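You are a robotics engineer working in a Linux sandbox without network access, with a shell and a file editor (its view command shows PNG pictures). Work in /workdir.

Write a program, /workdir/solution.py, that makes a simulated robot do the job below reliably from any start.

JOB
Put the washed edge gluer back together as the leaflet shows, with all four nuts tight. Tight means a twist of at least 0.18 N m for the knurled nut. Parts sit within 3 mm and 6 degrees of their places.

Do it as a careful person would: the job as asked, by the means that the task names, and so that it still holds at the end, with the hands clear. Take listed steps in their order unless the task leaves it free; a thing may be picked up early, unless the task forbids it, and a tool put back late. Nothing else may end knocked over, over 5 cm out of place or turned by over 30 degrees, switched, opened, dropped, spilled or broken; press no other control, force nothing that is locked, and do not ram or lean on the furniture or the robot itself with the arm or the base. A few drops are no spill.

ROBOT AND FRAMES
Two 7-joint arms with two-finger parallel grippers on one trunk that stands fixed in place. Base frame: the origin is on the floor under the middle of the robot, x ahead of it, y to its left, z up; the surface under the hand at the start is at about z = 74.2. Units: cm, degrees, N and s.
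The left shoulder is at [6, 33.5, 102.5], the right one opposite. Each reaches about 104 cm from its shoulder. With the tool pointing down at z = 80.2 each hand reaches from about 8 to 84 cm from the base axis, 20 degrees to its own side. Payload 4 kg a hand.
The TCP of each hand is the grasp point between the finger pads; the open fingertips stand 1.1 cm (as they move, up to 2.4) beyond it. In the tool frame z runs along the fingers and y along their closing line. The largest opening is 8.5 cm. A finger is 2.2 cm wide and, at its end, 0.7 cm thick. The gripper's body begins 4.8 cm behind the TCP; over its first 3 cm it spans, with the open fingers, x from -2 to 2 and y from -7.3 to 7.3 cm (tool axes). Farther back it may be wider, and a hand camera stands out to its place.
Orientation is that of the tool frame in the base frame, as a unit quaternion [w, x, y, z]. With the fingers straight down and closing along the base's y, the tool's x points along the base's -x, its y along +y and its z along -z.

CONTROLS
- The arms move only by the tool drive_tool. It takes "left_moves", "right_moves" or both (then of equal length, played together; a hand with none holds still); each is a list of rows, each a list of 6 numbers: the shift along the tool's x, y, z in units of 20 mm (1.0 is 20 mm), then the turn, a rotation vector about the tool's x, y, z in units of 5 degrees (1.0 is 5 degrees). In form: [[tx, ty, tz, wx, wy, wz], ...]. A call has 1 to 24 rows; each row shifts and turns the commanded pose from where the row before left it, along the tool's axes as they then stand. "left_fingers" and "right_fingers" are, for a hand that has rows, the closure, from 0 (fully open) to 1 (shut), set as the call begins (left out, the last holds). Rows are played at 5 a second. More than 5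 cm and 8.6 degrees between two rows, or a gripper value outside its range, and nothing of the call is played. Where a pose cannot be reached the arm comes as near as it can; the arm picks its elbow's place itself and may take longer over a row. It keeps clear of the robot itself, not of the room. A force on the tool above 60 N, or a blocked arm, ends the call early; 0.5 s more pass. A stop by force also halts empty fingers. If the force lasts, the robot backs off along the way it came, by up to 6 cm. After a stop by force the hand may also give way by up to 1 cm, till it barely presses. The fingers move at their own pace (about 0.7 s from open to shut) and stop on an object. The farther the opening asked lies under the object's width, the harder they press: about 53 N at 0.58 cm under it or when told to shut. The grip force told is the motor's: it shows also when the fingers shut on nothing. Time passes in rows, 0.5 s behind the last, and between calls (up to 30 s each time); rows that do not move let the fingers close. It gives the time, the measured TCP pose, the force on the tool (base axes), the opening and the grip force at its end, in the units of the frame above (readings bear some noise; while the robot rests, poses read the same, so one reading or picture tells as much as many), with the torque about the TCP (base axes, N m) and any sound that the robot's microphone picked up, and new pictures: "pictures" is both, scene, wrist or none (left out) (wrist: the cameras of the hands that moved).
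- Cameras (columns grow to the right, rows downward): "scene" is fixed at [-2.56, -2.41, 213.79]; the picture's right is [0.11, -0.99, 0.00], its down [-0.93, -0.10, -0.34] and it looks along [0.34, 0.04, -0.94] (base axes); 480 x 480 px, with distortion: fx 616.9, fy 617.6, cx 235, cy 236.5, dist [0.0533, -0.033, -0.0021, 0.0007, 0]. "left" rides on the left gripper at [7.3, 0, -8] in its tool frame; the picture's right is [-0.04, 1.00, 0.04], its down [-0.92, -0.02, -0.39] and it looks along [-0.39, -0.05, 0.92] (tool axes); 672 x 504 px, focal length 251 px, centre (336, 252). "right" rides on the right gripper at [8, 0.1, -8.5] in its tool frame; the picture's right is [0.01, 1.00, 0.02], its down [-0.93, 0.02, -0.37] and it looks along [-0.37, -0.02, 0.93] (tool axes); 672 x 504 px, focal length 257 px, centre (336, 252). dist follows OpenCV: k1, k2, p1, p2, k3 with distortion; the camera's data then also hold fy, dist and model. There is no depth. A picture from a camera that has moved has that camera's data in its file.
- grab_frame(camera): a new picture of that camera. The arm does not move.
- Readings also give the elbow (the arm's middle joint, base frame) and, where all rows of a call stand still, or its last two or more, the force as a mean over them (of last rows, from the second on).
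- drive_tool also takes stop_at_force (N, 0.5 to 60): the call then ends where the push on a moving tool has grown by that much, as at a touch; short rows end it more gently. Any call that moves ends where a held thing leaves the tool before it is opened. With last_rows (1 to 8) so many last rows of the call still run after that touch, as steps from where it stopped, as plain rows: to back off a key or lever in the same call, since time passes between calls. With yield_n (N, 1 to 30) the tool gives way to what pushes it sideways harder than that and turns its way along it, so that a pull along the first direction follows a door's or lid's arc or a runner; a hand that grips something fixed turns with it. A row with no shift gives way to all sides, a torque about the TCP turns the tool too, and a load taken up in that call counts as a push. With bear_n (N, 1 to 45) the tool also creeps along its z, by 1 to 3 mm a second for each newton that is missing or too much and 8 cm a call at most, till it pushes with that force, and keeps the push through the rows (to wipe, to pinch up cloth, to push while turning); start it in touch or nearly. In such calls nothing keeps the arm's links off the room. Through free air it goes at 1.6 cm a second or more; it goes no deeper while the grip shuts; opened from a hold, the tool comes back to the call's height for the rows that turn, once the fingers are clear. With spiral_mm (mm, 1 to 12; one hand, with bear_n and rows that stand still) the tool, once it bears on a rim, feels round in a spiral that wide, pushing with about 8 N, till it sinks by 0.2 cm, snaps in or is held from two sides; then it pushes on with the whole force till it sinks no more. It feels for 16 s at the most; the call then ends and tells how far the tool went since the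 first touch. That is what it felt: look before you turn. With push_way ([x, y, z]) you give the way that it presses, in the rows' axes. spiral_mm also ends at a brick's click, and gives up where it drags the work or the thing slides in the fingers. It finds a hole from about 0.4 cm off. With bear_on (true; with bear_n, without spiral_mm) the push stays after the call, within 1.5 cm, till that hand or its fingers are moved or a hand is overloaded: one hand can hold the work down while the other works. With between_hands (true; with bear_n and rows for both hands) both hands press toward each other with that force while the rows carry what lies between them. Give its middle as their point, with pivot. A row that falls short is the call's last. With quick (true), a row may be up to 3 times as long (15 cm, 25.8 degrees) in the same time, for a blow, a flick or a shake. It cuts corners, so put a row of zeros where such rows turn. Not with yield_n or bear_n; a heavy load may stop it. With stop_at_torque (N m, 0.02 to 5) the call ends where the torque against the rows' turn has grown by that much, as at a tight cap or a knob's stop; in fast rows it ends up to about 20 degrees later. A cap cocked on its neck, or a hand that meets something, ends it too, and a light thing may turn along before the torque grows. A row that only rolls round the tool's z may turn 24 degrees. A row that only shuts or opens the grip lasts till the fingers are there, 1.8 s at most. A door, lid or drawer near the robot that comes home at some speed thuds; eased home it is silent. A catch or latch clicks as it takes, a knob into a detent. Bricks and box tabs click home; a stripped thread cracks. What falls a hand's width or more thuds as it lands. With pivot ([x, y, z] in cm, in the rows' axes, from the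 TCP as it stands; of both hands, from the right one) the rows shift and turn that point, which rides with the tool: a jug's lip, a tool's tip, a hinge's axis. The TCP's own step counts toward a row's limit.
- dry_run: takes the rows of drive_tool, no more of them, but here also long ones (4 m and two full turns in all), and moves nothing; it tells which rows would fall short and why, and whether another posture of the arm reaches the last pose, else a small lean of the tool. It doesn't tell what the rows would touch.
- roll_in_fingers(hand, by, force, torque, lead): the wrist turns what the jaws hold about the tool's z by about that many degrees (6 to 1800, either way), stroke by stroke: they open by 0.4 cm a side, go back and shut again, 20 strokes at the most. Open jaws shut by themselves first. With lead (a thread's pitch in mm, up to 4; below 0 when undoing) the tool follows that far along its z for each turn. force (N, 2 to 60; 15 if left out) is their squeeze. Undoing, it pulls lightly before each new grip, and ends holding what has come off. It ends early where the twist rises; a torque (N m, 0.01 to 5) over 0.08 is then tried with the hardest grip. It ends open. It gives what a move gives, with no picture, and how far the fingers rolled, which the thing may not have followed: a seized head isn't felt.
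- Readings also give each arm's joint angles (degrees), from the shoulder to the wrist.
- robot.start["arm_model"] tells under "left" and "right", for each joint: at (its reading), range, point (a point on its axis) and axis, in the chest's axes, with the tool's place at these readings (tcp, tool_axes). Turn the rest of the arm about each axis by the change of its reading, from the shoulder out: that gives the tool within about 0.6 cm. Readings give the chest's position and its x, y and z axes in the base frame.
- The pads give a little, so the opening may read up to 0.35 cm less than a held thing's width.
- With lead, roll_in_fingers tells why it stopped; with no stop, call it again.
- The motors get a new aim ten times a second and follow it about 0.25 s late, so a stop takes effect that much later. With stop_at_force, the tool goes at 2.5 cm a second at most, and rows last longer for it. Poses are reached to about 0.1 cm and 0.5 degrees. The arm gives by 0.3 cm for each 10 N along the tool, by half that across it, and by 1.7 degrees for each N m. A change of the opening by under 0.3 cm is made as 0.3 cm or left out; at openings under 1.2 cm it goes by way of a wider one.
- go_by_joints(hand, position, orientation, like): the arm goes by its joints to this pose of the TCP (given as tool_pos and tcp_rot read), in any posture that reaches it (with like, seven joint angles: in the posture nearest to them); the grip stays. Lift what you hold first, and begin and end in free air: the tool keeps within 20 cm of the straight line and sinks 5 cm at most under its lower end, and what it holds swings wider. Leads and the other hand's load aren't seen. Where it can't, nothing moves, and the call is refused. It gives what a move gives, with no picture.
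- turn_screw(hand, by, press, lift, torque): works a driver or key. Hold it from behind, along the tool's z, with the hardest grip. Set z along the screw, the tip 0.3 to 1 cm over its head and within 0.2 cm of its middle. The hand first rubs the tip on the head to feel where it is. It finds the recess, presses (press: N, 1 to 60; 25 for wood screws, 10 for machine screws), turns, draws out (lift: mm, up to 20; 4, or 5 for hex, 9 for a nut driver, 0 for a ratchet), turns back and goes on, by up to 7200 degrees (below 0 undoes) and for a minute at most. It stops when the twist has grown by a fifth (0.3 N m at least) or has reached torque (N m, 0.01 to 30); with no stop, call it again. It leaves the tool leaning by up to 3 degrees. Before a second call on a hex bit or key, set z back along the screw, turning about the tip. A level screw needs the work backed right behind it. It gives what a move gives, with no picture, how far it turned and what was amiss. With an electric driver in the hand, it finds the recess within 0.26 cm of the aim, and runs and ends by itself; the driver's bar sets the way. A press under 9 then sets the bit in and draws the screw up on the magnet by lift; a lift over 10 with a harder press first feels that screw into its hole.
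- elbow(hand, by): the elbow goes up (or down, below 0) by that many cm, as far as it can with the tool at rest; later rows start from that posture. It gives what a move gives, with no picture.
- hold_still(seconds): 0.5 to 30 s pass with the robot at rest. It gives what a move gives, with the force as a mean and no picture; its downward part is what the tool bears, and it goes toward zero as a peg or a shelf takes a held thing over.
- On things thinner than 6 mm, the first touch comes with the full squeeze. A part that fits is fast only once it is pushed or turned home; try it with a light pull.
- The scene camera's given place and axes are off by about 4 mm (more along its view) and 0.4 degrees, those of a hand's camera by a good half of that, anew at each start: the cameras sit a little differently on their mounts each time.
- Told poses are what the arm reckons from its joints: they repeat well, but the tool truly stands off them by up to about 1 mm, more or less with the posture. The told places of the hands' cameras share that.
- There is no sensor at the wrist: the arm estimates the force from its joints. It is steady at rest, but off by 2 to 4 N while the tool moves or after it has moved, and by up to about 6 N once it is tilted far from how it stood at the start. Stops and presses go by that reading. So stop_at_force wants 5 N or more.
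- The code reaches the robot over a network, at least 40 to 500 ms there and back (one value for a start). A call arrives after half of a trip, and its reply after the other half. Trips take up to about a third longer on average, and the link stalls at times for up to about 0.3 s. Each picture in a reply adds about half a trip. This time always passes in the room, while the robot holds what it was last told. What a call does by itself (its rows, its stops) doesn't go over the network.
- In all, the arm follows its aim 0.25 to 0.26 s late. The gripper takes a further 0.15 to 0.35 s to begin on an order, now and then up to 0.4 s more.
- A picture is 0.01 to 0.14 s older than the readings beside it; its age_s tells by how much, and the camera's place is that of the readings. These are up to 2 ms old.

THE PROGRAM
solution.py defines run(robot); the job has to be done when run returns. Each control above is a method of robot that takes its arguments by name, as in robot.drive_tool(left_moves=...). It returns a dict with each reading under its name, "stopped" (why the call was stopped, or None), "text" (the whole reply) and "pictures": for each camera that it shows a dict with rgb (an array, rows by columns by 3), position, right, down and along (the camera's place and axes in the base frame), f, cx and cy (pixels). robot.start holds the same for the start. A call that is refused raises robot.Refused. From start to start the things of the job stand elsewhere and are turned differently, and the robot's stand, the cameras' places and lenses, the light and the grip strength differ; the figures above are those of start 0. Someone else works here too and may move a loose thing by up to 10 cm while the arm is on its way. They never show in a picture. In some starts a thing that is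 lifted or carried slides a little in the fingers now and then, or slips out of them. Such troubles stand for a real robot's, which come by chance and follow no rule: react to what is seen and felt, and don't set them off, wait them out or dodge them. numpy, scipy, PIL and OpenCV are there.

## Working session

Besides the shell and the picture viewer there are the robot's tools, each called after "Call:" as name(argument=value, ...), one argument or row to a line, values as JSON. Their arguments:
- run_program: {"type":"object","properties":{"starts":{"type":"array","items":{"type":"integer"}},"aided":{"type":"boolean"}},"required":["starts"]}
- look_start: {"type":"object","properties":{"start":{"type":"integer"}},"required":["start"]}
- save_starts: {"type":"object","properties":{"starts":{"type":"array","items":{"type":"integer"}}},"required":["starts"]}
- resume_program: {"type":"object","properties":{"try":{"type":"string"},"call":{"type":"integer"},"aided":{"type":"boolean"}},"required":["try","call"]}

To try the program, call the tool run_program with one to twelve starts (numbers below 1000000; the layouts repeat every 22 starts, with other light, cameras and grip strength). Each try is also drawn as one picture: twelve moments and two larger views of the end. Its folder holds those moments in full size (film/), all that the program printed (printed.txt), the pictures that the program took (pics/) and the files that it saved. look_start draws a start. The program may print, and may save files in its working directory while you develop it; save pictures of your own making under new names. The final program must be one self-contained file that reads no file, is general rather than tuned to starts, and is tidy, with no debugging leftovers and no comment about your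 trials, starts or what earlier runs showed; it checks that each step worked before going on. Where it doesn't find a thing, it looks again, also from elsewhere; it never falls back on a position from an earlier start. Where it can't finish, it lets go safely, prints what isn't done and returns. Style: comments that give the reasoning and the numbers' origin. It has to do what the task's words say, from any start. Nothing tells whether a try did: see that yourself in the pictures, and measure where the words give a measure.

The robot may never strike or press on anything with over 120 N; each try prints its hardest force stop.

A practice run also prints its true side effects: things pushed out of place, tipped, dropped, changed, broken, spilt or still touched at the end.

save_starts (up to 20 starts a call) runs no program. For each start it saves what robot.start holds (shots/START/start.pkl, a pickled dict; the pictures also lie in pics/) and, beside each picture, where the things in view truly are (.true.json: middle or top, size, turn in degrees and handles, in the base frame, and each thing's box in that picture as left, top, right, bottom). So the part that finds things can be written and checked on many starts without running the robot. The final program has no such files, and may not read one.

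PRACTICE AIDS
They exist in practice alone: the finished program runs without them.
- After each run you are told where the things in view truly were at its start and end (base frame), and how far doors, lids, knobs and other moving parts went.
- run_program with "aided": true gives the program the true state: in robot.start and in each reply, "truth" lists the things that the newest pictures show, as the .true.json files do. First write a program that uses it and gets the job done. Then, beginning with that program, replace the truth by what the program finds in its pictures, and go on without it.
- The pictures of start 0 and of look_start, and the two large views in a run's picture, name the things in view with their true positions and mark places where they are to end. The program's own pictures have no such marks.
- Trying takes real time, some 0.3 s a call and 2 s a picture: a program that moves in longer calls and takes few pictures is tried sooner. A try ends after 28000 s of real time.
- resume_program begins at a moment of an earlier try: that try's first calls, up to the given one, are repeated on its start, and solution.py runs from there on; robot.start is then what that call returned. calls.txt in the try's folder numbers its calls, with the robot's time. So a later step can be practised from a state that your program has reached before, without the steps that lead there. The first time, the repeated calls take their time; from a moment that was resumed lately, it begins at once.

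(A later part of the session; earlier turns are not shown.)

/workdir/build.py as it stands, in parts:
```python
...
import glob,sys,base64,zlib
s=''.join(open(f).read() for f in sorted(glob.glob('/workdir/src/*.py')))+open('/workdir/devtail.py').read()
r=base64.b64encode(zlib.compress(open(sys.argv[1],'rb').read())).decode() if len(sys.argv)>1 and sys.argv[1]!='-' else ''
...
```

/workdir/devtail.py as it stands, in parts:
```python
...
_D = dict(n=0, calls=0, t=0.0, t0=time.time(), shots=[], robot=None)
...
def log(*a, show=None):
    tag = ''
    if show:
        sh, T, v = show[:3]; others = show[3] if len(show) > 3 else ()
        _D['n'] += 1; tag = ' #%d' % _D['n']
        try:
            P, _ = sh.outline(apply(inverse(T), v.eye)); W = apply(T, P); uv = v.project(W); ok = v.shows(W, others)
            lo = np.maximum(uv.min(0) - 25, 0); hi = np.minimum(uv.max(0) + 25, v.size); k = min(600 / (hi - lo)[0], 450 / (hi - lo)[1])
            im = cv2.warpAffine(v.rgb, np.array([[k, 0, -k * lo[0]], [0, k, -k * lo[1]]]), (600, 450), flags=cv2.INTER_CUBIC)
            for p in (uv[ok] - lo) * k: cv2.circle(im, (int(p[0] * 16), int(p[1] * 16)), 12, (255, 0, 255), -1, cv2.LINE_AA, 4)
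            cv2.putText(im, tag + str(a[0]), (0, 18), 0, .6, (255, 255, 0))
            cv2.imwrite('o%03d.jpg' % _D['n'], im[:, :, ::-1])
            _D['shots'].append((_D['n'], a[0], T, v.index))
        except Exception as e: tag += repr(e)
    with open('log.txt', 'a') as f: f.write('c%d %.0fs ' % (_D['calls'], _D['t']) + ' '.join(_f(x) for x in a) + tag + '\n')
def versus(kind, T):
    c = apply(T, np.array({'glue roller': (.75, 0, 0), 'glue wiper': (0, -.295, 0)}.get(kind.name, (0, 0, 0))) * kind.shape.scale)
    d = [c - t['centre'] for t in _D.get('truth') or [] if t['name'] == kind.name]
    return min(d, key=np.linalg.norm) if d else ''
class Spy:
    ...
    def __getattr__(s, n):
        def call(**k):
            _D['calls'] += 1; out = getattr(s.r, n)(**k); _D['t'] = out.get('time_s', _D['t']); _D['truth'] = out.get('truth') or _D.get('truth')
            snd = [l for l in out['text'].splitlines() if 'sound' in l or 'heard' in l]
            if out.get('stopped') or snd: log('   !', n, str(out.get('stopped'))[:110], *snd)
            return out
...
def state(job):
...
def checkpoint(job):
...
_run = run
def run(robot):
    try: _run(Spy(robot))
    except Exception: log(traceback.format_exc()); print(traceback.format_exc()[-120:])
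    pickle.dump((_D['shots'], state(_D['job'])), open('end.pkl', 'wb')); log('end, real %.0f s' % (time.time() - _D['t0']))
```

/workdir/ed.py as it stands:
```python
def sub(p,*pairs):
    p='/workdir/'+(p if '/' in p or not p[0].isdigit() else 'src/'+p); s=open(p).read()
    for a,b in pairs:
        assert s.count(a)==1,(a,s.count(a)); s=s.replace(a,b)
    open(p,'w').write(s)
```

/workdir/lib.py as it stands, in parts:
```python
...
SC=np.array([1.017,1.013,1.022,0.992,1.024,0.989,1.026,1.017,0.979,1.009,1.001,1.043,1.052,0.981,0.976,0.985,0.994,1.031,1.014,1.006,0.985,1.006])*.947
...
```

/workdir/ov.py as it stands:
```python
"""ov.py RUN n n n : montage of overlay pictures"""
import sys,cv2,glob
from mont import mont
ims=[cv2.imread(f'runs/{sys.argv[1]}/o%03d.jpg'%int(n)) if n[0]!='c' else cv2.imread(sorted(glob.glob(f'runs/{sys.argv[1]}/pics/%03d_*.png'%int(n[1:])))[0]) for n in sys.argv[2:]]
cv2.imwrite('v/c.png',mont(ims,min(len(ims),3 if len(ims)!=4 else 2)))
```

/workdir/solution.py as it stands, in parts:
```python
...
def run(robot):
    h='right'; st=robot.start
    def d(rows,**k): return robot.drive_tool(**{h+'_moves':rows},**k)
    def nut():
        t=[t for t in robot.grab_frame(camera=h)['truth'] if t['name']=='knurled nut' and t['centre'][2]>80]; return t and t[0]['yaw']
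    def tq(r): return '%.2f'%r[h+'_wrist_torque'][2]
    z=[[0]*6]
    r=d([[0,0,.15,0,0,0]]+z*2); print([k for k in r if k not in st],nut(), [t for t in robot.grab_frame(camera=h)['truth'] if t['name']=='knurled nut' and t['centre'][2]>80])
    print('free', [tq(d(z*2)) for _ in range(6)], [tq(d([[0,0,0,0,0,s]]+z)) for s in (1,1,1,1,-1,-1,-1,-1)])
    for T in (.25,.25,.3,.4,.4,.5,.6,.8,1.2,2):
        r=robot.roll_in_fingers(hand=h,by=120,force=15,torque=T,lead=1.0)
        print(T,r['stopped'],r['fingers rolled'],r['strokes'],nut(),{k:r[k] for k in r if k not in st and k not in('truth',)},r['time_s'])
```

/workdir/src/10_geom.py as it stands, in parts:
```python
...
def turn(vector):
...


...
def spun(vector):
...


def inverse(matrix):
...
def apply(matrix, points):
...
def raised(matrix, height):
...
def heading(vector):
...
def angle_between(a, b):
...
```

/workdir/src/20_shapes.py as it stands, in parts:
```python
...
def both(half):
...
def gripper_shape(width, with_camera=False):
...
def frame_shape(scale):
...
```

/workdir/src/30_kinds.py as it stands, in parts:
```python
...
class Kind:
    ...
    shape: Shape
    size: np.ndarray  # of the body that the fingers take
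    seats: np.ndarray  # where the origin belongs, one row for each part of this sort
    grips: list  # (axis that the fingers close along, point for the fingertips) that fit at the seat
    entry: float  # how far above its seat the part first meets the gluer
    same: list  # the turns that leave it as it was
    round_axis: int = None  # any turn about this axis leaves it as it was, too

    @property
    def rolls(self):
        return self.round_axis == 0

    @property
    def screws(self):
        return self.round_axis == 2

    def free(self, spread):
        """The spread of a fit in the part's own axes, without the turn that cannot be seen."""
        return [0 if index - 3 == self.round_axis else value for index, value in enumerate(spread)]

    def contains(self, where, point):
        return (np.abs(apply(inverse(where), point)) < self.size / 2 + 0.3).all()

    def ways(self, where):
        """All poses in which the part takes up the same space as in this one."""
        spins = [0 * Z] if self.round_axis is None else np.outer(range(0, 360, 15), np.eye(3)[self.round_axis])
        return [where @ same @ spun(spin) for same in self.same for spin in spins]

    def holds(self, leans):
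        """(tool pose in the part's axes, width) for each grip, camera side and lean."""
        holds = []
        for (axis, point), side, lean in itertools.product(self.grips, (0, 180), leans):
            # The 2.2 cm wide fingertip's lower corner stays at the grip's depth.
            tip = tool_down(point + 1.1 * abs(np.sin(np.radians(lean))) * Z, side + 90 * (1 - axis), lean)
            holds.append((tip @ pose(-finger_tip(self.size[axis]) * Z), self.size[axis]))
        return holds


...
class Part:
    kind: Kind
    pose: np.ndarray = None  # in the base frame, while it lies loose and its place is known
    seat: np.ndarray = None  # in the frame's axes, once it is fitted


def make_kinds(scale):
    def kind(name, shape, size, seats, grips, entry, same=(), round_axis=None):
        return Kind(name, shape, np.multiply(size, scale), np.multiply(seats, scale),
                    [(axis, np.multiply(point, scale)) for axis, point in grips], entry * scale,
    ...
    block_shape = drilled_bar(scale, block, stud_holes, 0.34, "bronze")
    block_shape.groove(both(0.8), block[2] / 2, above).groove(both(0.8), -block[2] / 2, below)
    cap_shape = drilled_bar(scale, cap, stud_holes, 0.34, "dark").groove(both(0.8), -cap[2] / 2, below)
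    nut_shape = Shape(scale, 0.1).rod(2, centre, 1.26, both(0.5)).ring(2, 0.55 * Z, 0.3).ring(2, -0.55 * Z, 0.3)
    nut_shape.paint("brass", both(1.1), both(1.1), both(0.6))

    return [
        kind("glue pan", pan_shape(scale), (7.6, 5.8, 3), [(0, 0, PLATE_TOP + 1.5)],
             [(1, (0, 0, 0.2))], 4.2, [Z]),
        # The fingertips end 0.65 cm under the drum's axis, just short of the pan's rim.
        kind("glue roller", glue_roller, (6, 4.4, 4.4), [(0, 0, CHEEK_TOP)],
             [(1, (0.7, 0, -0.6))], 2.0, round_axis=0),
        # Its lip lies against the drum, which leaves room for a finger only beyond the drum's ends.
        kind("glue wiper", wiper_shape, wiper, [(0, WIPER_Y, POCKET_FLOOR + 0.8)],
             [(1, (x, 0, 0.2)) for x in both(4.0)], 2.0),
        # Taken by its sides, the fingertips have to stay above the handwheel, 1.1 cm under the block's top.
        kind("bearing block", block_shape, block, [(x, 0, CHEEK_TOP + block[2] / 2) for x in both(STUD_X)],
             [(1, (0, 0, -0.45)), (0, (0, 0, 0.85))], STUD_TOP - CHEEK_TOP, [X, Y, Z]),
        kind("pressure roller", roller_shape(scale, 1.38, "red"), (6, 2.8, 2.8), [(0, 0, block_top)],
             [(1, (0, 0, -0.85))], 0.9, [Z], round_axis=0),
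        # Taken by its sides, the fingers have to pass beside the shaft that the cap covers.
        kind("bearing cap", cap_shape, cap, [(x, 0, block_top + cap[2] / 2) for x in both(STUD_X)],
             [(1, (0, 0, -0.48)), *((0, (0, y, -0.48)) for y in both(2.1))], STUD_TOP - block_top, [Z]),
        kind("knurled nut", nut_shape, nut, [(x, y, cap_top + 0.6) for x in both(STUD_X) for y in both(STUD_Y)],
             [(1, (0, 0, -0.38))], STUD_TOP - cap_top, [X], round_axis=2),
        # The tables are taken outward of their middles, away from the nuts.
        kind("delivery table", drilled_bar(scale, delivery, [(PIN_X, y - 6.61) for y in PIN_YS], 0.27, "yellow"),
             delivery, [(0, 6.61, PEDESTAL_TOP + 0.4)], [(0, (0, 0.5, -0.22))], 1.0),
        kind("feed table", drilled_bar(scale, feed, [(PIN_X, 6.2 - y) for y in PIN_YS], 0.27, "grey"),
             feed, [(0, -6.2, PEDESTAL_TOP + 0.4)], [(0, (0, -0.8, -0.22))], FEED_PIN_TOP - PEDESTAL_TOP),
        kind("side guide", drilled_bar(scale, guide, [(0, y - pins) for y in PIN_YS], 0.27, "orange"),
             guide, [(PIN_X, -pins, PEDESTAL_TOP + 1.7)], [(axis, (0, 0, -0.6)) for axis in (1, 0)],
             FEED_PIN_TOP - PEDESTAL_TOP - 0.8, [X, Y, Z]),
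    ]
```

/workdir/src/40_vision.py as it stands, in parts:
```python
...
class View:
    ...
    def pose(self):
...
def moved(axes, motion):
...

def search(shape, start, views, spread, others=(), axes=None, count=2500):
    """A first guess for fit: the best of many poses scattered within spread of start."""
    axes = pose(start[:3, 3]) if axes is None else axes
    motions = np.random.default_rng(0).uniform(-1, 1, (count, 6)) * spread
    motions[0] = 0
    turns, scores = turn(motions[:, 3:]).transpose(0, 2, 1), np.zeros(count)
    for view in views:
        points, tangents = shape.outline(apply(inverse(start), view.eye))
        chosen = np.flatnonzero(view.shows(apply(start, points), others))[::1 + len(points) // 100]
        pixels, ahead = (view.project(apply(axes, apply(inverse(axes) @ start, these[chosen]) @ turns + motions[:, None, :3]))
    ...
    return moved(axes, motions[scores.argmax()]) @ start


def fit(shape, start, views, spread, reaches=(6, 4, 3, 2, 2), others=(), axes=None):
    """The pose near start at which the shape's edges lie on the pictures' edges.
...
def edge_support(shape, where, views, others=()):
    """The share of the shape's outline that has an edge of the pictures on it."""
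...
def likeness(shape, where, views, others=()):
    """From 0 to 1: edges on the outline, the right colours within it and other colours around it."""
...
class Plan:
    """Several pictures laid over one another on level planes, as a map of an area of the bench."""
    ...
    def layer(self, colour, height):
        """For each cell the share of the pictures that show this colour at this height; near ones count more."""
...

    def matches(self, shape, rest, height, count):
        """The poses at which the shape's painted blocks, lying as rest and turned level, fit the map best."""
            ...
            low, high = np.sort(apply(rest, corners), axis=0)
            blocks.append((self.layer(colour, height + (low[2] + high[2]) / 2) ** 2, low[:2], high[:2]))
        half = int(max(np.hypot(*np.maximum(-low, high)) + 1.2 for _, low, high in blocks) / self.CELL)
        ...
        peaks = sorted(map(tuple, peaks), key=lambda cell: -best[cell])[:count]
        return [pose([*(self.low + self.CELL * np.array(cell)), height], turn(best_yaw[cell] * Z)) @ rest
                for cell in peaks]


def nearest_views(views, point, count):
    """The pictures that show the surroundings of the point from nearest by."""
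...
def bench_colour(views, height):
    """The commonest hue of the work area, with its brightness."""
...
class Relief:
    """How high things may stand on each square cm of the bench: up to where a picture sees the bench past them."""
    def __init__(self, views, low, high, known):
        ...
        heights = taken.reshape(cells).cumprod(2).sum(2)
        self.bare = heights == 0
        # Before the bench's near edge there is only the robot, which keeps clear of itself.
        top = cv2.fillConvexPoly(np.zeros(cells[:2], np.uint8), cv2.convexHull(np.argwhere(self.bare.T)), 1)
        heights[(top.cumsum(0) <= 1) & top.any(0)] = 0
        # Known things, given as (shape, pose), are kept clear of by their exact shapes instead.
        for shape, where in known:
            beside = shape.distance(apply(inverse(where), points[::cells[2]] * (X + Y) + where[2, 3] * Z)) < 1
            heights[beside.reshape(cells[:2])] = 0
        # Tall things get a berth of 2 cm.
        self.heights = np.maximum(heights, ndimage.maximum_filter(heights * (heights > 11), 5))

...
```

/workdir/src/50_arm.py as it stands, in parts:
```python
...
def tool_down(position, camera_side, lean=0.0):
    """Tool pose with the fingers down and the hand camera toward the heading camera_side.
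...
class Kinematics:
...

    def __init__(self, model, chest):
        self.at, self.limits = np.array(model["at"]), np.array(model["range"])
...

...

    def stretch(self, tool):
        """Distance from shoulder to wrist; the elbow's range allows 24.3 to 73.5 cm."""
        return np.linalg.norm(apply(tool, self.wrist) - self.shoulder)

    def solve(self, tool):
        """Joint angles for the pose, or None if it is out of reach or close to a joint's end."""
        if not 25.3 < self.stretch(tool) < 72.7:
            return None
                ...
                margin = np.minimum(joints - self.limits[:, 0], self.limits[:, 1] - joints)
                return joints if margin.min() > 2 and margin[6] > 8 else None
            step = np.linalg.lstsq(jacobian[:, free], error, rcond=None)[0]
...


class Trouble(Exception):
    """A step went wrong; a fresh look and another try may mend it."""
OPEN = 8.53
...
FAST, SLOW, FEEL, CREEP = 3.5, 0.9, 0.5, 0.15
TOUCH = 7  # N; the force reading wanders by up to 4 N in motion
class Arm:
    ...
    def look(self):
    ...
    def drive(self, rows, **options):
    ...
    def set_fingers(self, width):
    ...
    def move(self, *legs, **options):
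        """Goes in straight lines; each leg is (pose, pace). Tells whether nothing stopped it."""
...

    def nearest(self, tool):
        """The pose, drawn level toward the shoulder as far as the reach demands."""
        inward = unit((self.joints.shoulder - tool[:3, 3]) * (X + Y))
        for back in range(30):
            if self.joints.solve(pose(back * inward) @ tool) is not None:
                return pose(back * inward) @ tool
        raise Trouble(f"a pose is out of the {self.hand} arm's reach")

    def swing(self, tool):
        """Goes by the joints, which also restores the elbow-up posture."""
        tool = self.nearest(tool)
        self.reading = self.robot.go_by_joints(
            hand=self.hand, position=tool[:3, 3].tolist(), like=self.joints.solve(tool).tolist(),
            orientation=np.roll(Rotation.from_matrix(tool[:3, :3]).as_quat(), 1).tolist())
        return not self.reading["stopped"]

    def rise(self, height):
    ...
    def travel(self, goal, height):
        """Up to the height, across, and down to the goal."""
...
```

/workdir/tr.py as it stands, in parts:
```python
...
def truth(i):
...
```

```bash
cd /workdir
python - <<'E'
from ed import sub
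sub('50_arm.py',
('''    def stretch(self, tool):
        """Distance from shoulder to wrist; the elbow's range allows 24.3 to 73.5 cm."""''','''    def stretch(self, tool):
        """Distance from shoulder to wrist."""'''),
('''    def __init__(self, model, chest):''','''    SHORTEST, LONGEST = 25.3, 72.7  # stretch; the elbow's range allows 24.3 to 73.5 cm

    def __init__(self, model, chest):'''),
('''    def solve(self, tool):
        """Joint angles for the pose, or None if it is out of reach or close to a joint's end."""
        if not 25.3 < self.stretch(tool) < 72.7:''','''    def solve(self, tool, roll_margin=2):
        """Joint angles for the pose, or None if it is out of reach or close to a joint's end."""
        if not self.SHORTEST < self.stretch(tool) < self.LONGEST:'''),
('margin[6] > 8','margin[6] > roll_margin'),
('''        for back in range(30):
            if self.joints.solve(pose(back * inward) @ tool) is not None:
                return pose(back * inward) @ tool
        raise Trouble(f"a pose is out of the {self.hand} arm's reach")
''','''        nearer = (pose(back * inward) @ tool for back in np.arange(0, 60, 0.5))
        return next((near for near in nearer if self.joints.stretch(near) < self.joints.LONGEST), tool)
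'''),
('''        tool = self.nearest(tool)
''','''        tool = self.nearest(tool)
        joints = self.joints.solve(tool)
        if joints is None:
            raise Trouble(f"a pose is out of the {self.hand} arm's reach")
'''),('like=self.joints.solve(tool).tolist()','like=joints.tolist()'),
('''    def nearest(self, tool):''','''    def feel_in(self):
        """Presses down lightly and circles by 2 mm, till a held part's holes find their pins."""
        self.drive(np.zeros((10, 6)), bear_n=10, spiral_mm=2, push_way=(-self.tool[2, :3]).tolist())

    def nearest(self, tool):'''))
sub('30_kinds.py',
('''    def holds(self, leans):''','''    @property
    def hover(self):
        """How far above its seat the part is well clear of the whole gluer."""
        return (STUD_TOP + 2.5) * self.shape.scale - self.seats[0, 2] + self.size[2] / 2

    def rests(self):
        """Its poses on a surface at height 0: upright, then on each other face that makes a difference."""
        rests, faces = [], []
        for vector in [0 * X] if self.rolls else [0 * X, 180 * X, 90 * X, -90 * X, 90 * Y, -90 * Y]:
            up = turn(vector)[2]
            if not any(np.allclose(up, face, atol=0.01) for face in faces):
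                rests.append(pose(np.abs(up) @ self.size / 2 * Z, turn(vector)))
                faces += [way[2, :3] for way in self.ways(rests[-1])]
        return rests

    def holds(self, leans):'''),
('''    seat: np.ndarray = None  # in the frame's axes, once it is fitted
''','''    seat: np.ndarray = None  # in the frame's axes, once it is fitted
    last_seen: np.ndarray = None  # where to look first for a part that is lost

    def lose(self, point):
        self.pose, self.seat, self.last_seen = None, None, point
'''),
('[(1, (0, 0, 0.2))], 4.2, [Z])','[(1, (x, 0, -0.3)) for x in (0, -1.6, 1.6)], 0.7, [Z])'),
('# The fingertips end 0.65 cm','# The fingertips end 0.55 cm'),
('[(1, (0.7, 0, -0.6))], 2.0','[(1, (x, 0, -0.55)) for x in (0.7, 2.0, -0.8)], 1.5'),
('for x in both(4.0)], 2.0)','for x in both(4.1)], 1.2)'),
('[(1, (0, 0, -0.85))], 0.9','[(1, (x, 0, -0.85)) for x in (0, -1.8, 1.8)], 0.9'),
('[(0, (0, 0.5, -0.22))]','[(0, (0, y, -0.24)) for y in (0.5, 2.5)]'),
('[(0, (0, -0.8, -0.22))], FEED','[(0, (0, y, -0.24)) for y in (-0.8, -2.5)], FEED'),
)
E
cat > src/60_world.py <<'E'
# ----------------------------------------------------------------------------------------------
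# What is known of the bench
# ----------------------------------------------------------------------------------------------
AREA = (16, -62), (90, 62)  # all of the bench that the arms reach
SURE = 0.66  # likeness: parts score 0.7 to 1, look-alikes seldom more than 0.6


def best(found):
    """The entry with the highest first item."""
    return max(found, key=lambda entry: entry[0])


def recognise(kind, guess, views, others, yaws=(0, 180)):
    """The likeness and pose of a lying part within 1.2 cm of the guess."""
    found = []
    for yaw in yaws:
        axes = pose(guess[:3, 3], turn(heading(guess[:3, 0]) * Z))
        # A roller may lie on its rest or lean on it; all else lies flat.
        wide = [1.2, 1.2, 1.2, 0, 12, 25] if kind.rolls else [1.2, 1.2, 0, 0, 0, 90]
        start = search(kind.shape, moved(axes, np.r_[0, 0, 0, yaw * Z]) @ guess, views, wide, others, axes)
        axes = pose(start[:3, 3], turn(heading(start[:3, 0]) * Z))
        where = fit(kind.shape, start, views, [1, 1, 0.5, 0, 5 * kind.rolls, 6], (4, 3, 2, 2), others, axes)
        # The bench's height is known better than a few pictures tell a part's.
        if not kind.rolls and abs((where - start)[2, 3]) < 0.5:
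            where = fit(kind.shape, start, views, [1, 1, 0, 0, 0, 6], (4, 3, 2, 2), others, axes)
        found.append((likeness(kind.shape, where, views, others), where))
    return best(found)


class World:
    def __init__(self):
        self.frame, self.scale, self.bench, self.relief = None, 0.96, 74.2, None
        self.kinds, self.parts = [], []
        self.snags = []  # tool poses that the fingers could not get down to

    def place_of(self, part):
        return part.pose if part.seat is None else self.frame @ part.seat

    def things(self, but=None):
        """(shape, pose) of the frame and of each part whose place is known."""
        known = [part for part in self.parts if part is not but and self.place_of(part) is not None]
        return [(frame_shape(self.scale), self.frame)] + [(part.kind.shape, self.place_of(part)) for part in known]

    def fitted(self, frame, but=None):
        return [(part.kind.shape, frame @ part.seat) for part in self.parts if part.seat is not None and part is not but]

    def free_seats(self, kind):
        taken = [part.seat[:3, 3] for part in self.parts if part.kind is kind and part.seat is not None]
        return [self.frame @ pose(seat) for seat in kind.seats if all(np.linalg.norm(seat - other) > 1 for other in taken)]

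    def bare_spots(self, part):
        """Where the part could be set down; first the spots that both arms reach easily."""
        radius = np.linalg.norm(part.kind.shape.points, axis=1).max() + 2
        spots = np.array(self.relief.bare_spots(radius)).reshape(-1, 3)
        for shape, where in self.things(but=part):
            spots = spots[shape.distance(apply(inverse(where), spots)) > radius]
        return sorted(spots, key=lambda spot: np.hypot(spot[0] - 42, 1.5 * spot[1]))

    def find_frame(self, views):
        shape, found = frame_shape(self.scale), [(0, None)]
        for guess in Plan(views, (22, -35), (85, 35)).matches(shape, pose(self.bench * Z), 2):
            near = nearest_views(views, guess[:3, 3], 5)
            # From above the plate looks much the same every way round; the edges decide.
            for yaw in range(0, 360, 90):
                where = search(shape, guess @ spun(yaw * Z), near, [2.5, 2.5, 0.5, 0, 0, 8])
                where = fit(shape, where, near, [2, 2, 2, 0, 0, 5], (8, 6, 4, 3, 2), self.fitted(where))
                found.append((edge_support(shape, where, near, self.fitted(where)), where))
        support, where = best(found)
        log("find_frame", sorted([round(f[0], 2) for f in found]))
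        if support < 0.3:
            raise Trouble("the gluer's frame is not in sight")
        self.frame = where

    def frame_as_seen(self, views, others=()):
        """The frame's exact pose in these pictures, or None if it no longer stands where it stood."""
        shape, others = frame_shape(self.scale), self.fitted(self.frame) + list(others)
        frame = fit(shape, self.frame, views, [1, 1, 0.3, 0, 0, 3], (8, 6, 4, 3, 2, 2), others)
        log(" frame", (frame - self.frame)[:3, 3], gap(frame, self.frame)[1], edge_support(shape, frame, views, others), show=(shape, frame, views[0], others))
        if edge_support(shape, frame, views, others) < 0.42:
            return None
        self.frame = raised(frame, self.bench - frame[2, 3])
        return frame

    def find_parts(self, parts, views, low, high):
        """Gives each of the parts the pose at which it is seen in the area, if it is."""
        plan = Plan(views, low, high)
        for part in parts:
            part.pose = None
        # Parts lie upright unless they have fallen, so the other faces are tried last.
        for faces in (slice(1), slice(1, None)):
            found, others = [], self.things()
            for kind in dict.fromkeys(part.kind for part in parts if part.pose is None):
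                for rest in kind.rests()[faces]:
                    for guess in plan.matches(kind.shape, raised(rest, self.bench + 0.5 * kind.rolls), len(kind.seats) + 6):
                        found.append((*recognise(kind, guess, nearest_views(views, guess[:3, 3], 4), others), kind))
            # The best matches come first, and no two parts can be in one place.
            for score, where, kind in sorted(found, key=lambda entry: -entry[0]):
                part = next((part for part in parts if part.kind is kind and part.pose is None), None)
                inside = any(other.kind.contains(other.pose, where[:3, 3]) for other in self.parts if other.pose is not None)
                if part and score > SURE and not inside:
                    part.pose = where
                    log("found", kind.name, score, where, "vs truth", versus(kind, where))


E
python - <<'E'
from ed import sub
sub('40_vision.py',('''    def matches(self, shape, rest, height, count):''','''    def matches(self, shape, rest, count):'''),
('self.layer(colour, height + (low[2] + high[2]) / 2)','self.layer(colour, (low[2] + high[2]) / 2)'),
('np.array(cell)), height], turn','np.array(cell)), 0], turn'),
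('''        self.bare = heights == 0
''','''        # Known things, given as (shape, pose), are kept clear of by their exact shapes instead.
        for shape, where in known:
            beside = shape.distance(apply(inverse(where), points[::cells[2]] * (X + Y) + where[2, 3] * Z)) < 1.2
            heights[beside.reshape(cells[:2])] = 0
        self.bare = heights == 0
'''),('''        # Known things, given as (shape, pose), are kept clear of by their exact shapes instead.
        for shape, where in known:
            beside = shape.distance(apply(inverse(where), points[::cells[2]] * (X + Y) + where[2, 3] * Z)) < 1
            heights[beside.reshape(cells[:2])] = 0
''',''),('axes=None, count=2500','axes=None, count=3000'))
E
cat > src/70_plan.py <<'E'
# ----------------------------------------------------------------------------------------------
# Choosing the arm and the grip
# ----------------------------------------------------------------------------------------------
LOOK_RISE = 8  # from this far over its grip the hand camera sees a whole part, past the fingertips
TAKE_GAP, RELEASE_GAP = 1.4, 0.7  # how much wider than the part the fingers open


@dataclasses.dataclass(eq=False)
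class Transfer:
    """One way to take a part and put it somewhere."""

    cost: float
    part: Part
    arm: Arm
    hold: np.ndarray  # the tool's pose in the part's axes
    width: float
    start: np.ndarray
    goal: np.ndarray
    to_seat: bool


def pose_cost(world, arm, tool, width, rise, obstacles):
    """How awkward a tool pose is: one for each degree of lean, much more for coming near anything."""
    lean, stretch = angle_between(tool[:3, 2], -Z), arm.joints.stretch(raised(tool, rise))
    # Farther across than 20 cm the other arm is parked.
    if lean > 50 or arm.side * tool[1, 3] < -20 or stretch > arm.joints.LONGEST:
        return np.inf
    joints = arm.joints.solve(tool, roll_margin=12)
    if joints is None:
        return np.inf
    hand = gripper_shape(round(min(width, OPEN), 1), True)
    points = apply(tool, hand.points)
    cost = lean + 0.2 * world.relief.covers(points).sum() + (joints[6] / 100) ** 2
    cost += 2 * max(stretch - 68, 0) + 0.3 * max(-arm.side * tool[1, 3], 0)
    cost += sum(60 for snag in world.snags if gap(snag, tool)[0] < 1 and abs(snag[:3, 1] @ tool[:3, 1]) > 0.98)
    for shape, where in obstacles:
        if np.linalg.norm((where - tool)[:2, 3]) < 25:
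            clear = min(shape.distance(apply(inverse(where), points)).min(),
                        hand.distance(apply(inverse(tool) @ where, shape.points)).min())
            cost += 300 * max(-clear, 0) + 20 * max(0.6 - clear, 0)
    return cost


def cheapest_way(world, part, arm, places, hold, width, rise):
    """(cost, pose) of the least awkward way round for the held part at one of the places."""
    obstacles = world.things(but=part)
    return min([(pose_cost(world, arm, way @ hold, width, rise, obstacles), way)
                for place in places for way in part.kind.ways(place)] + [(np.inf, None)], key=lambda entry: entry[0])


def best_transfer(world, arms, part, start, goals, to_seat):
    """The least awkward way to bring the part from start to one of the goals; its cost is infinite if there is none."""
    kind, found = part.kind, Transfer(np.inf, *[None] * 7)
    # A nut is screwed on by the wrist's roll, so the tool has to stand along its axis.
    holds = kind.holds([0] if kind.screws and to_seat else [0, -12, 12, -24, 24])
    for (hold, width), arm in itertools.product(holds, arms):
        # The camera sees little of a part that sits between close fingers, or behind them.
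        cost = 15 * (width < 2) + 15 * max(-inverse(hold)[0, 3] - 2, 0) + 2 * abs(inverse(hold)[0, 3])
        taking, way = cheapest_way(world, part, arm, [start], hold, width + TAKE_GAP, LOOK_RISE)
        if cost + taking < found.cost:
            putting, goal = cheapest_way(world, part, arm, goals, hold, width + RELEASE_GAP, kind.hover)
            if cost + taking + putting < found.cost:
                found = Transfer(cost + taking + putting, part, arm, hold, width, way, goal, to_seat)
    return found


def next_transfer(world, arms, part):
    """Straight to a seat if that goes well; else to a spot of the bench from where it does."""
    seats = world.free_seats(part.kind)
    found = best_transfer(world, arms, part, part.pose, seats, True)
    lowest, detour = found.cost, 50
    for spot, yaw in itertools.product(world.bare_spots(part)[:12:4], (0, 90, 180, 270)):
        if lowest > detour:
            first = best_transfer(world, arms, part, part.pose, [pose(spot, turn(yaw * Z)) @ part.kind.rests()[0]], False)
            if first.cost + detour < lowest:
                total = first.cost + detour + best_transfer(world, arms, part, first.goal, seats, True).cost
                if total < lowest:
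                    found, lowest = first, total
    if lowest == np.inf:
        raise Trouble(f"no arm can bring the {part.kind.name} to its seat")
    return found


E
cat > src/80_job.py <<'E'
# ----------------------------------------------------------------------------------------------
# The job
# ----------------------------------------------------------------------------------------------
class Job:
    TRIES = 10  # for each part

    def __init__(self, robot):
        self.robot, self.world = robot, World()
        self.arms = [Arm(robot, "left"), Arm(robot, "right")]
        self.surveys = 0
        self.held = None  # the transfer that is under way

    # Moving about and looking

    @property
    def high(self):
        """Height for travel: a part that hangs 5 cm under the TCP still clears a bottle."""
        return self.world.bench + 26

    def park(self, arm):
        rest = tool_down((31, 39 * arm.side, self.high + 3), 0)
        if gap(arm.tool, rest)[0] > 5:
            arm.travel(rest, self.high)

    def go(self, arm, tool):
        self.park(self.arms[arm is self.arms[0]])
        if not arm.travel(tool, self.high):
            raise Trouble(arm.reading["stopped"])

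    def view_from(self, arm, tool):
        self.go(arm, tool)
        return arm.look()

    def survey(self):
        """Pictures of the whole bench, each time from somewhat other places; finds all things anew."""
        world, views = self.world, []
        shift = 3 * np.sin(2.0 * self.surveys)
        self.surveys += 1
        for arm in self.arms[::-1]:
            for x, y, lean in ((48, 38, 0), (64, 36, 10), (63, 12, 10), (47, 12, 0), (31, 12, 0), (31, 39, 0)):
                views.append(self.view_from(arm, tool_down((x + shift, arm.side * (y - abs(shift)), self.high + 3), 0, lean)))
            if arm.camera.bench is None:
                arm.camera.bench = bench_colour(views[-6:], world.bench)
        world.find_frame(views)
        for arm in self.arms:
            views += self.frame_views(arm)
        if not world.kinds:
            self.calibrate(views)
        world.find_parts([part for part in world.parts if part.seat is None], views, *AREA)
        world.relief = Relief(views, (*AREA[0], world.bench), (*AREA[1], world.bench + 22), world.things())

    def frame_views(self, arm):
        """Three close pictures of the gluer from different sides."""
        centre, views = self.world.frame[:3, 3], []
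        for side, lean in ((110, -10), (0, 10), (-110, -10)):
            side += heading(centre - arm.joints.shoulder)
            tool = arm.nearest(tool_down(centre + 19 * Z - turn(side * Z) @ (2 * X), side, lean))
            if views:
                arm.swing(tool)
            else:
                self.go(arm, tool)
            views.append(arm.look())
        return views

    def calibrate(self, views):
        world = self.world
        frames, scales = zip(*(calibrate(arm.camera, [view for view in views if view.camera is arm.camera],
                                         world.frame, world.scale) for arm in self.arms))
        world.frame = pose(np.mean(frames, axis=0)[:3, 3], turn(heading(frames[0][:3, 0]) * Z))
        world.scale, world.bench = np.mean(scales), world.frame[2, 3]
        world.kinds = make_kinds(world.scale)
        world.parts = [Part(kind) for kind in world.kinds for _ in kind.seats]
        log("frame", world.frame, [str(round(s, 4)) for s in scales])

    def views_over(self, point):
        """Three pictures from above of all that lies within 20 cm of the point."""
        arm = self.arms[int(point[1] < 0)]
        x, y = np.clip(point[:2], (34, -33), (66, 38))
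        return [self.view_from(arm, tool_down((x + ahead, y + aside, self.high), 0, lean))
                for ahead, aside, lean in ((1, 8, 0), (-11, 0, 12), (-1, -8, 0))]

    def look_for(self, part):
        """Looks near where the part was lost, then over the whole bench."""
        if part.last_seen is not None:
            near = part.last_seen[:2]
            self.world.find_parts([part], self.views_over(near), near - 22, near + 22)
        if part.pose is None:
            self.survey()
        if part.pose is None:
            raise Trouble(f"the {part.kind.name} is not in sight")

    # Taking a part and putting it down

    def take(self, transfer):
        """Looks at the part from close by, grips it and lifts it."""
        arm, part, kind = transfer.arm, transfer.part, transfer.part.kind
        arm.set_fingers(transfer.width + TAKE_GAP)
        views, others = [self.view_from(arm, raised(transfer.start @ transfer.hold, LOOK_RISE))], self.world.things(but=part)
        where = fit(kind.shape, transfer.start, views, [1, 1, 0, 0, 0, 0 if kind.screws else 5], others=others)
        log("take", kind.name, arm.hand, "moved", gap(where, transfer.start), "like", likeness(kind.shape, where, views, others), "vs truth", versus(kind, where), show=(kind.shape, where, views[0]))
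        part.lose(where[:3, 3])
        if likeness(kind.shape, where, views, others) < SURE - 0.1:
            raise Trouble(f"the {kind.name} is no longer where it was")
        grip = where @ transfer.hold
        arm.move((raised(grip, 5), SLOW))
        arm.move((raised(grip, 4), FEEL), (grip, FEEL), stop_at_force=TOUCH)
        log(" down", (arm.tool - grip)[:3, 3])
        if gap(arm.tool, grip)[0] > 0.25:
            self.world.snags.append(grip)
            raise Trouble(f"the fingers did not get round the {kind.name}")
        arm.set_fingers(0)
        transfer.hold = inverse(where) @ arm.tool
        log(" width", arm.width, transfer.width, arm.reading[f"{arm.hand}_gripper_force"])
        seen = self.held_pose(transfer, arm.look(), [4, 0, 0, 0, 0, 0])
        if seen is None or gap(seen, where)[0] > 0.5:
            arm.set_fingers(transfer.width + TAKE_GAP)
            raise Trouble(f"the fingers missed the {kind.name}")
        self.held = transfer
        if not arm.move((raised(arm.tool, 1.5), FEEL), (raised(arm.tool, LOOK_RISE), 2 * SLOW)):
            raise Trouble(f"the {kind.name} did not come up")

    @staticmethod
    def held_pose(transfer, view, spread):
        """The pose of the part between the fingers, or None if it is not there."""
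        arm, shape = transfer.arm, transfer.part.kind.shape
        expected, pads = arm.tool @ inverse(transfer.hold), arm.tool @ pose(1.5 * Z)
        # One picture tells depth poorly, so a slide is believed only if it fits clearly better.
        kept = fit(shape, expected, [view], [0.04, 0.04, 0.02, 0.2, 0.4, 0.4], axes=pads)
        slid = search(shape, expected, [view], spread, axes=pads)
        slid = fit(shape, slid, [view], [0.2, 0.05, 0.2, 0.3, 3, 0.5], axes=pads)
        where = slid if edge_support(shape, slid, [view]) > edge_support(shape, kept, [view]) + 0.1 else kept
        log(" held", "SLID" if where is slid else "kept", (inverse(pads) @ slid @ inverse(expected) @ pads)[:3, 3], gap(slid, expected)[1], edge_support(shape, slid, [view]), edge_support(shape, kept, [view]), "like", likeness(shape, where, [view]), "w", arm.width - transfer.width, "vs truth", versus(transfer.part.kind, where), show=(shape, where, view))
        return where if abs(arm.width - transfer.width) < 0.35 and likeness(shape, where, [view]) > 0.4 else None

    def set_down(self, transfer):
        """Lowers the held part onto the bench and lets go."""
        arm, tool = transfer.arm, transfer.goal @ transfer.hold
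        self.go(arm, raised(tool, LOOK_RISE))
        arm.move((raised(tool, 0.8), FEEL), (raised(tool, -0.8), CREEP), stop_at_force=TOUCH)
        self.let_go(transfer)

    def let_go(self, transfer):
        arm = transfer.arm
        arm.set_fingers(max(arm.width, transfer.width) + RELEASE_GAP)
        transfer.part.lose(arm.tool[:3, 3])
        self.held = None
        arm.move((raised(arm.tool, 2), FEEL), (arm.nearest(raised(arm.tool, LOOK_RISE)), 2 * SLOW))

    def free_hands(self):
        """After trouble: sets down on bare bench what is still held, and lifts the hands."""
        if self.held:
            transfer, arm, part = self.held, self.held.arm, self.held.part
            arm.drive(np.zeros((3, 6)))
            if arm.width < 0.5:
                part.lose(arm.tool[:3, 3])
                self.held = None
            else:
                places = [pose(spot, turn(yaw * Z)) @ part.kind.rests()[0]
                          for spot in self.world.bare_spots(part)[:16:2] for yaw in range(0, 360, 90)]
                transfer.goal = cheapest_way(self.world, part, arm, places + [transfer.start], transfer.hold,
                                             transfer.width + RELEASE_GAP, LOOK_RISE)[1]
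                self.set_down(transfer)
        for arm in self.arms:
            arm.rise(self.high)

    # Fitting a part

    def aim(self, transfer, seat):
        """The tool's pose that seats the held part. Part and frame are measured in one picture, so its errors cancel."""
        arm, kind, view = transfer.arm, transfer.part.kind, transfer.arm.look()
        # The flat pads leave the part free only to slide between them and to turn about their normal.
        held = self.held_pose(transfer, view, [1.2, 0, 1.0, 0, 18, 0])
        if held is None or kind.screws and angle_between(held[:3, 2], -arm.tool[:3, 2]) > 5:
            raise Trouble(f"the {kind.name} has slipped")
        transfer.hold = inverse(held) @ arm.tool
        frame = self.world.frame_as_seen([view], [(kind.shape, held)])
        if frame is None:
            self.free_hands()
            self.survey()
            raise Trouble("the gluer has been moved")
        return frame @ seat @ transfer.hold

    def seat(self, transfer):
        """Lowers the held part into its seat and lets go."""
        arm, kind = transfer.arm, transfer.part.kind
        seat = inverse(self.world.frame) @ transfer.goal
        self.go(arm, raised(transfer.goal @ transfer.hold, kind.hover))
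        for _ in range(3):
            home = self.aim(transfer, seat)
            # The second move starts from the measured pose and so makes good what the first one missed.
            if arm.move((raised(home, kind.hover - 0.5), FEEL), (raised(home, kind.entry + 0.8), FEEL), stop_at_force=TOUCH):
                entered = max(kind.entry - 1.5, 0.4)
                arm.move((raised(home, kind.entry + 0.3), FEEL), (raised(home, entered), CREEP),
                         (raised(home, 0.4), FEEL), (raised(home, -0.3), CREEP), stop_at_force=TOUCH)
            log(" seated", (arm.tool - home)[:3, 3], arm.reading[f"{arm.hand}_wrist_force"])
            left = (arm.tool - home)[2, 3]
            if kind.screws and left < kind.entry + 0.5:
                self.screw_on(arm, kind, home)
                break
            if 0.35 < left < kind.entry + 0.5:
                arm.feel_in()
                log(" FELT", (arm.tool - home)[:3, 3], arm.reading[f"{arm.hand}_wrist_force"], {k: v for k, v in arm.reading.items() if k not in self.robot.start and "mean" not in k})
            if (arm.tool - home)[2, 3] < 0.35:
                break
            arm.move((raised(arm.tool, kind.hover - (arm.tool - home)[2, 3]), FEEL))
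        else:
            raise Trouble(f"the {kind.name} does not go into its seat")
        self.let_go(transfer)
        views = [arm.look()]
        arm.move((arm.nearest(raised(arm.tool @ pose(-12 * X), self.high - arm.tool[2, 3])), FAST))
        transfer.part.seat = seat
        self.check(transfer.part, arm, views + [arm.look()])

    def screw_on(self, arm, kind, home):
        """Runs the nut down and tightens it."""
        lead, turned = 1.25 * self.world.scale, 0
        for _ in range(8):
            arm.reading = self.robot.roll_in_fingers(hand=arm.hand, by=900, torque=0.25, lead=lead)
            turned += arm.reading["fingers rolled"]
            log(" roll", (arm.tool - home)[:3, 3], turned)
            snug = "twist" in (arm.reading["stopped"] or "")
            # The open fingers are set back onto the stud's axis, at the height that the nut has come down to.
            left = 0 if snug else max(kind.entry - turned / 3600 * lead, 0)
            arm.move((tool_down(home[:3, 3] + (left + 0.1) * Z, heading(arm.tool[:3, 0])), CREEP), stop_at_force=TOUCH)
            if snug:
                # Twice the 0.18 N m asked for, since the torque reading is off by up to 0.15 N m.
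                arm.reading = self.robot.roll_in_fingers(hand=arm.hand, by=90, torque=0.38, lead=lead)
                log(" tighten", arm.reading["fingers rolled"])
                if "twist" in (arm.reading["stopped"] or ""):
                    return
        raise Trouble("a nut does not come tight")

    def check(self, part, arm, views):
        """Makes sure by pictures that the part sits in its seat; if not, it counts as loose again."""
        world, kind = self.world, part.kind
        for closer in (False, True):
            views = views + self.frame_views(arm) if closer else views
            frame = world.frame_as_seen(views)
            if frame is None:
                continue
            home, others = frame @ part.seat, [(frame_shape(world.scale), frame)] + world.fitted(frame, but=part)
            where = fit(kind.shape, home, views, kind.free([0.3, 0.3, 0.3, 3, 3, 3]), (8, 6, 4, 3, 2, 2), others, home)
            distance, angle = gap(where, home)
            log(" check", "AGAIN" if closer else "", (inverse(frame) @ where - part.seat)[:3, 3], angle, likeness(kind.shape, where, views, others), "vs truth", versus(kind, where), show=(kind.shape, where, views[0], others))
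            if distance < 0.27 and angle < 5 and likeness(kind.shape, where, views, others) > 0.55:
                return
        part.lose(home[:3, 3])
        if likeness(kind.shape, where, views, others) > SURE:
            part.pose = where
        raise Trouble(f"the {kind.name} does not sit right")

    def fit_part(self, part):
        for _ in range(self.TRIES):
            try:
                self.free_hands()
                checkpoint(self)
                if part.pose is None:
                    self.look_for(part)
                transfer = next_transfer(self.world, self.arms, part)
                log("plan", part.kind.name, transfer.cost, transfer.arm.hand, transfer.hold, "" if transfer.to_seat else ["DETOUR", transfer.goal])
                self.take(transfer)
                if not transfer.to_seat:
                    self.set_down(transfer)
                    continue
                return self.seat(transfer)
            except (Trouble, self.robot.Refused) as trouble:
                log("TROUBLE", trouble)
        raise Trouble(f"the {part.kind.name} could not be fitted")

    def assemble(self):
        if not self.world.kinds:
            self.survey()
        for part in self.world.parts:
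            if part.seat is None:
                self.fit_part(part)
        for arm in self.arms:
            self.park(arm)


E
python - <<'E'
from ed import sub
sub('devtail.py',("_D['truth'] = out.get('truth') or _D.get('truth')","_D['truth'] = out.get('truth') or _D.get('truth'); _D.setdefault('all', []).extend(out.get('truth') or [])"),
("for t in _D.get('truth') or [] if","for t in _D.get('all', [])[-250:] if"),
("    with open('log.txt', 'a')","    if a[0] == 'TROUBLE': print('c%d' % _D['calls'], str(a[1])[:70])\n    with open('log.txt', 'a')"),
("if out.get('stopped') or snd:","if out.get('stopped') and 'as much as' not in out['stopped'] and 'twist' not in out['stopped'] or snd:"),
("def run(robot):\n","def run(robot):\n    Job.TRIES = 5\n"))
E
python build.py
cat > tp.py <<'E'
"""offline planner test on the true layouts"""
from lib import *
import lib
lib.log=lambda *a,**k:None
class R: pass
class Flat:
    def covers(s,p): return np.zeros(len(p),bool)
    def bare_spots(s,r): return [np.array([x,y,s.b]) for x in range(int(25+r),75,3) for y in range(-40,40,3)]
for i in map(int,sys.argv[1:]):
    r=R(); r.start=pickle.load(open(f'shots/{i}/start.pkl','rb')); job=Job(r); w=job.world; tr=truth(i)
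    fr=[t for t in tr if t['name']=='gluer frame'][0]; w.bench=fr['foot_top_z'][0]; w.scale=SC[i%22]; w.frame=pose((*fr['centre'][:2],w.bench),turn(fr['yaw']*Z))
    w.kinds=make_kinds(w.scale); w.relief=Flat(); w.relief.b=w.bench
    w.parts=[Part(k,pose(t['centre'],turn(t['yaw']*Z))) for k in w.kinds for t in tr if t['name']==k.name]
    out=[]; t0=time.time()
    for p in w.parts:
        try:
            t=next_transfer(w,job.arms,p); s=''
            if not t.to_seat: p.pose=t.goal; s='D%s%d>'%(t.arm.hand[0],t.cost); t=next_transfer(w,job.arms,p)
            lean=180-angle_between(t.hold[:3,2],Z)
            out.append(p.kind.name.split()[1][:3]+':'+s+'%s%d'%(t.arm.hand[0],t.cost)+('/%d'%round(lean) if lean>1 else '')+('t' if t.width<2 else '')); p.seat=inverse(w.frame)@t.goal
        except Trouble as e: out.append(p.kind.name+' FAIL'); p.seat=inverse(w.frame)@w.free_seats(p.kind)[0]
    print(i,' '.join(out),'%ds'%(time.time()-t0),flush=True)
E
(timeout 500 python tp.py 0 6 7 14 > o1.txt 2>&1 & timeout 500 python tp.py 4 15 18 19 > o2.txt 2>&1; wait); cat o1.txt o2.txt
```

```text
built; undefined: set()
0 pan:l3 rol:l7 wip:l57t blo:r7 blo:r5 rol:l0 cap:r4 cap:r6 nut:r0 nut:r0 nut:Dl24>l0 nut:r2 tab:r3 tab:r3 gui:r5 38s
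6 pan:r9 rol:r11 wip:l54t blo:r2 blo:r4 rol:l6 cap:r3 cap:r4 nut:l0 nut:r1 nut:r0 nut:r0 tab:r1 tab:r1 gui:r3 11s
7 pan:l3 rol:l11 wip:r51t blo:r3 blo:r29/12 rol:l0 cap:r4 cap:l4 nut:Dr24>l0 nut:r0 nut:l0 nut:r19 tab:l3 tab:r2 gui:r3 54s
14 pan:l9 rol:l11 wip:r63t blo:r3 blo:r3 rol:l4 cap:r4 cap:l4 nut:r0 nut:r0 nut:r0 nut:r1 tab:r4 tab:r3 gui:r5 11s
4 pan:l4 rol:l7 wip:l46t blo:r4 blo:r27/12 rol:l1 cap:r3 cap:r5 nut:r0 nut:r0 nut:l0 nut:r1 tab:r2 tab:r1 gui:r3 8s
15 pan:l3 rol:l7 wip:l134/12t blo:l3 blo:l14 rol:l1 cap:r5 cap:l4 nut:r0 nut:r0 nut:r10 nut:Dr8>l0 tab:l6 tab:l3 gui:l4 27s
18 pan:l7 rol:l10 wip:r63t blo:r5 blo:r12 rol:l1 cap:l4 cap:r6 nut:r0 nut:l0 nut:r4 nut:r6 tab:r29/12 tab:r2 gui:r5 8s
19 pan:l4 rol:l8 wip:r56t blo:l3 blo:r39/12 rol:l3 cap:l4 cap:l4 nut:r1 nut:r10 nut:Dr0>l0 nut:l0 tab:l1 tab:l7 gui:l7 37s
```

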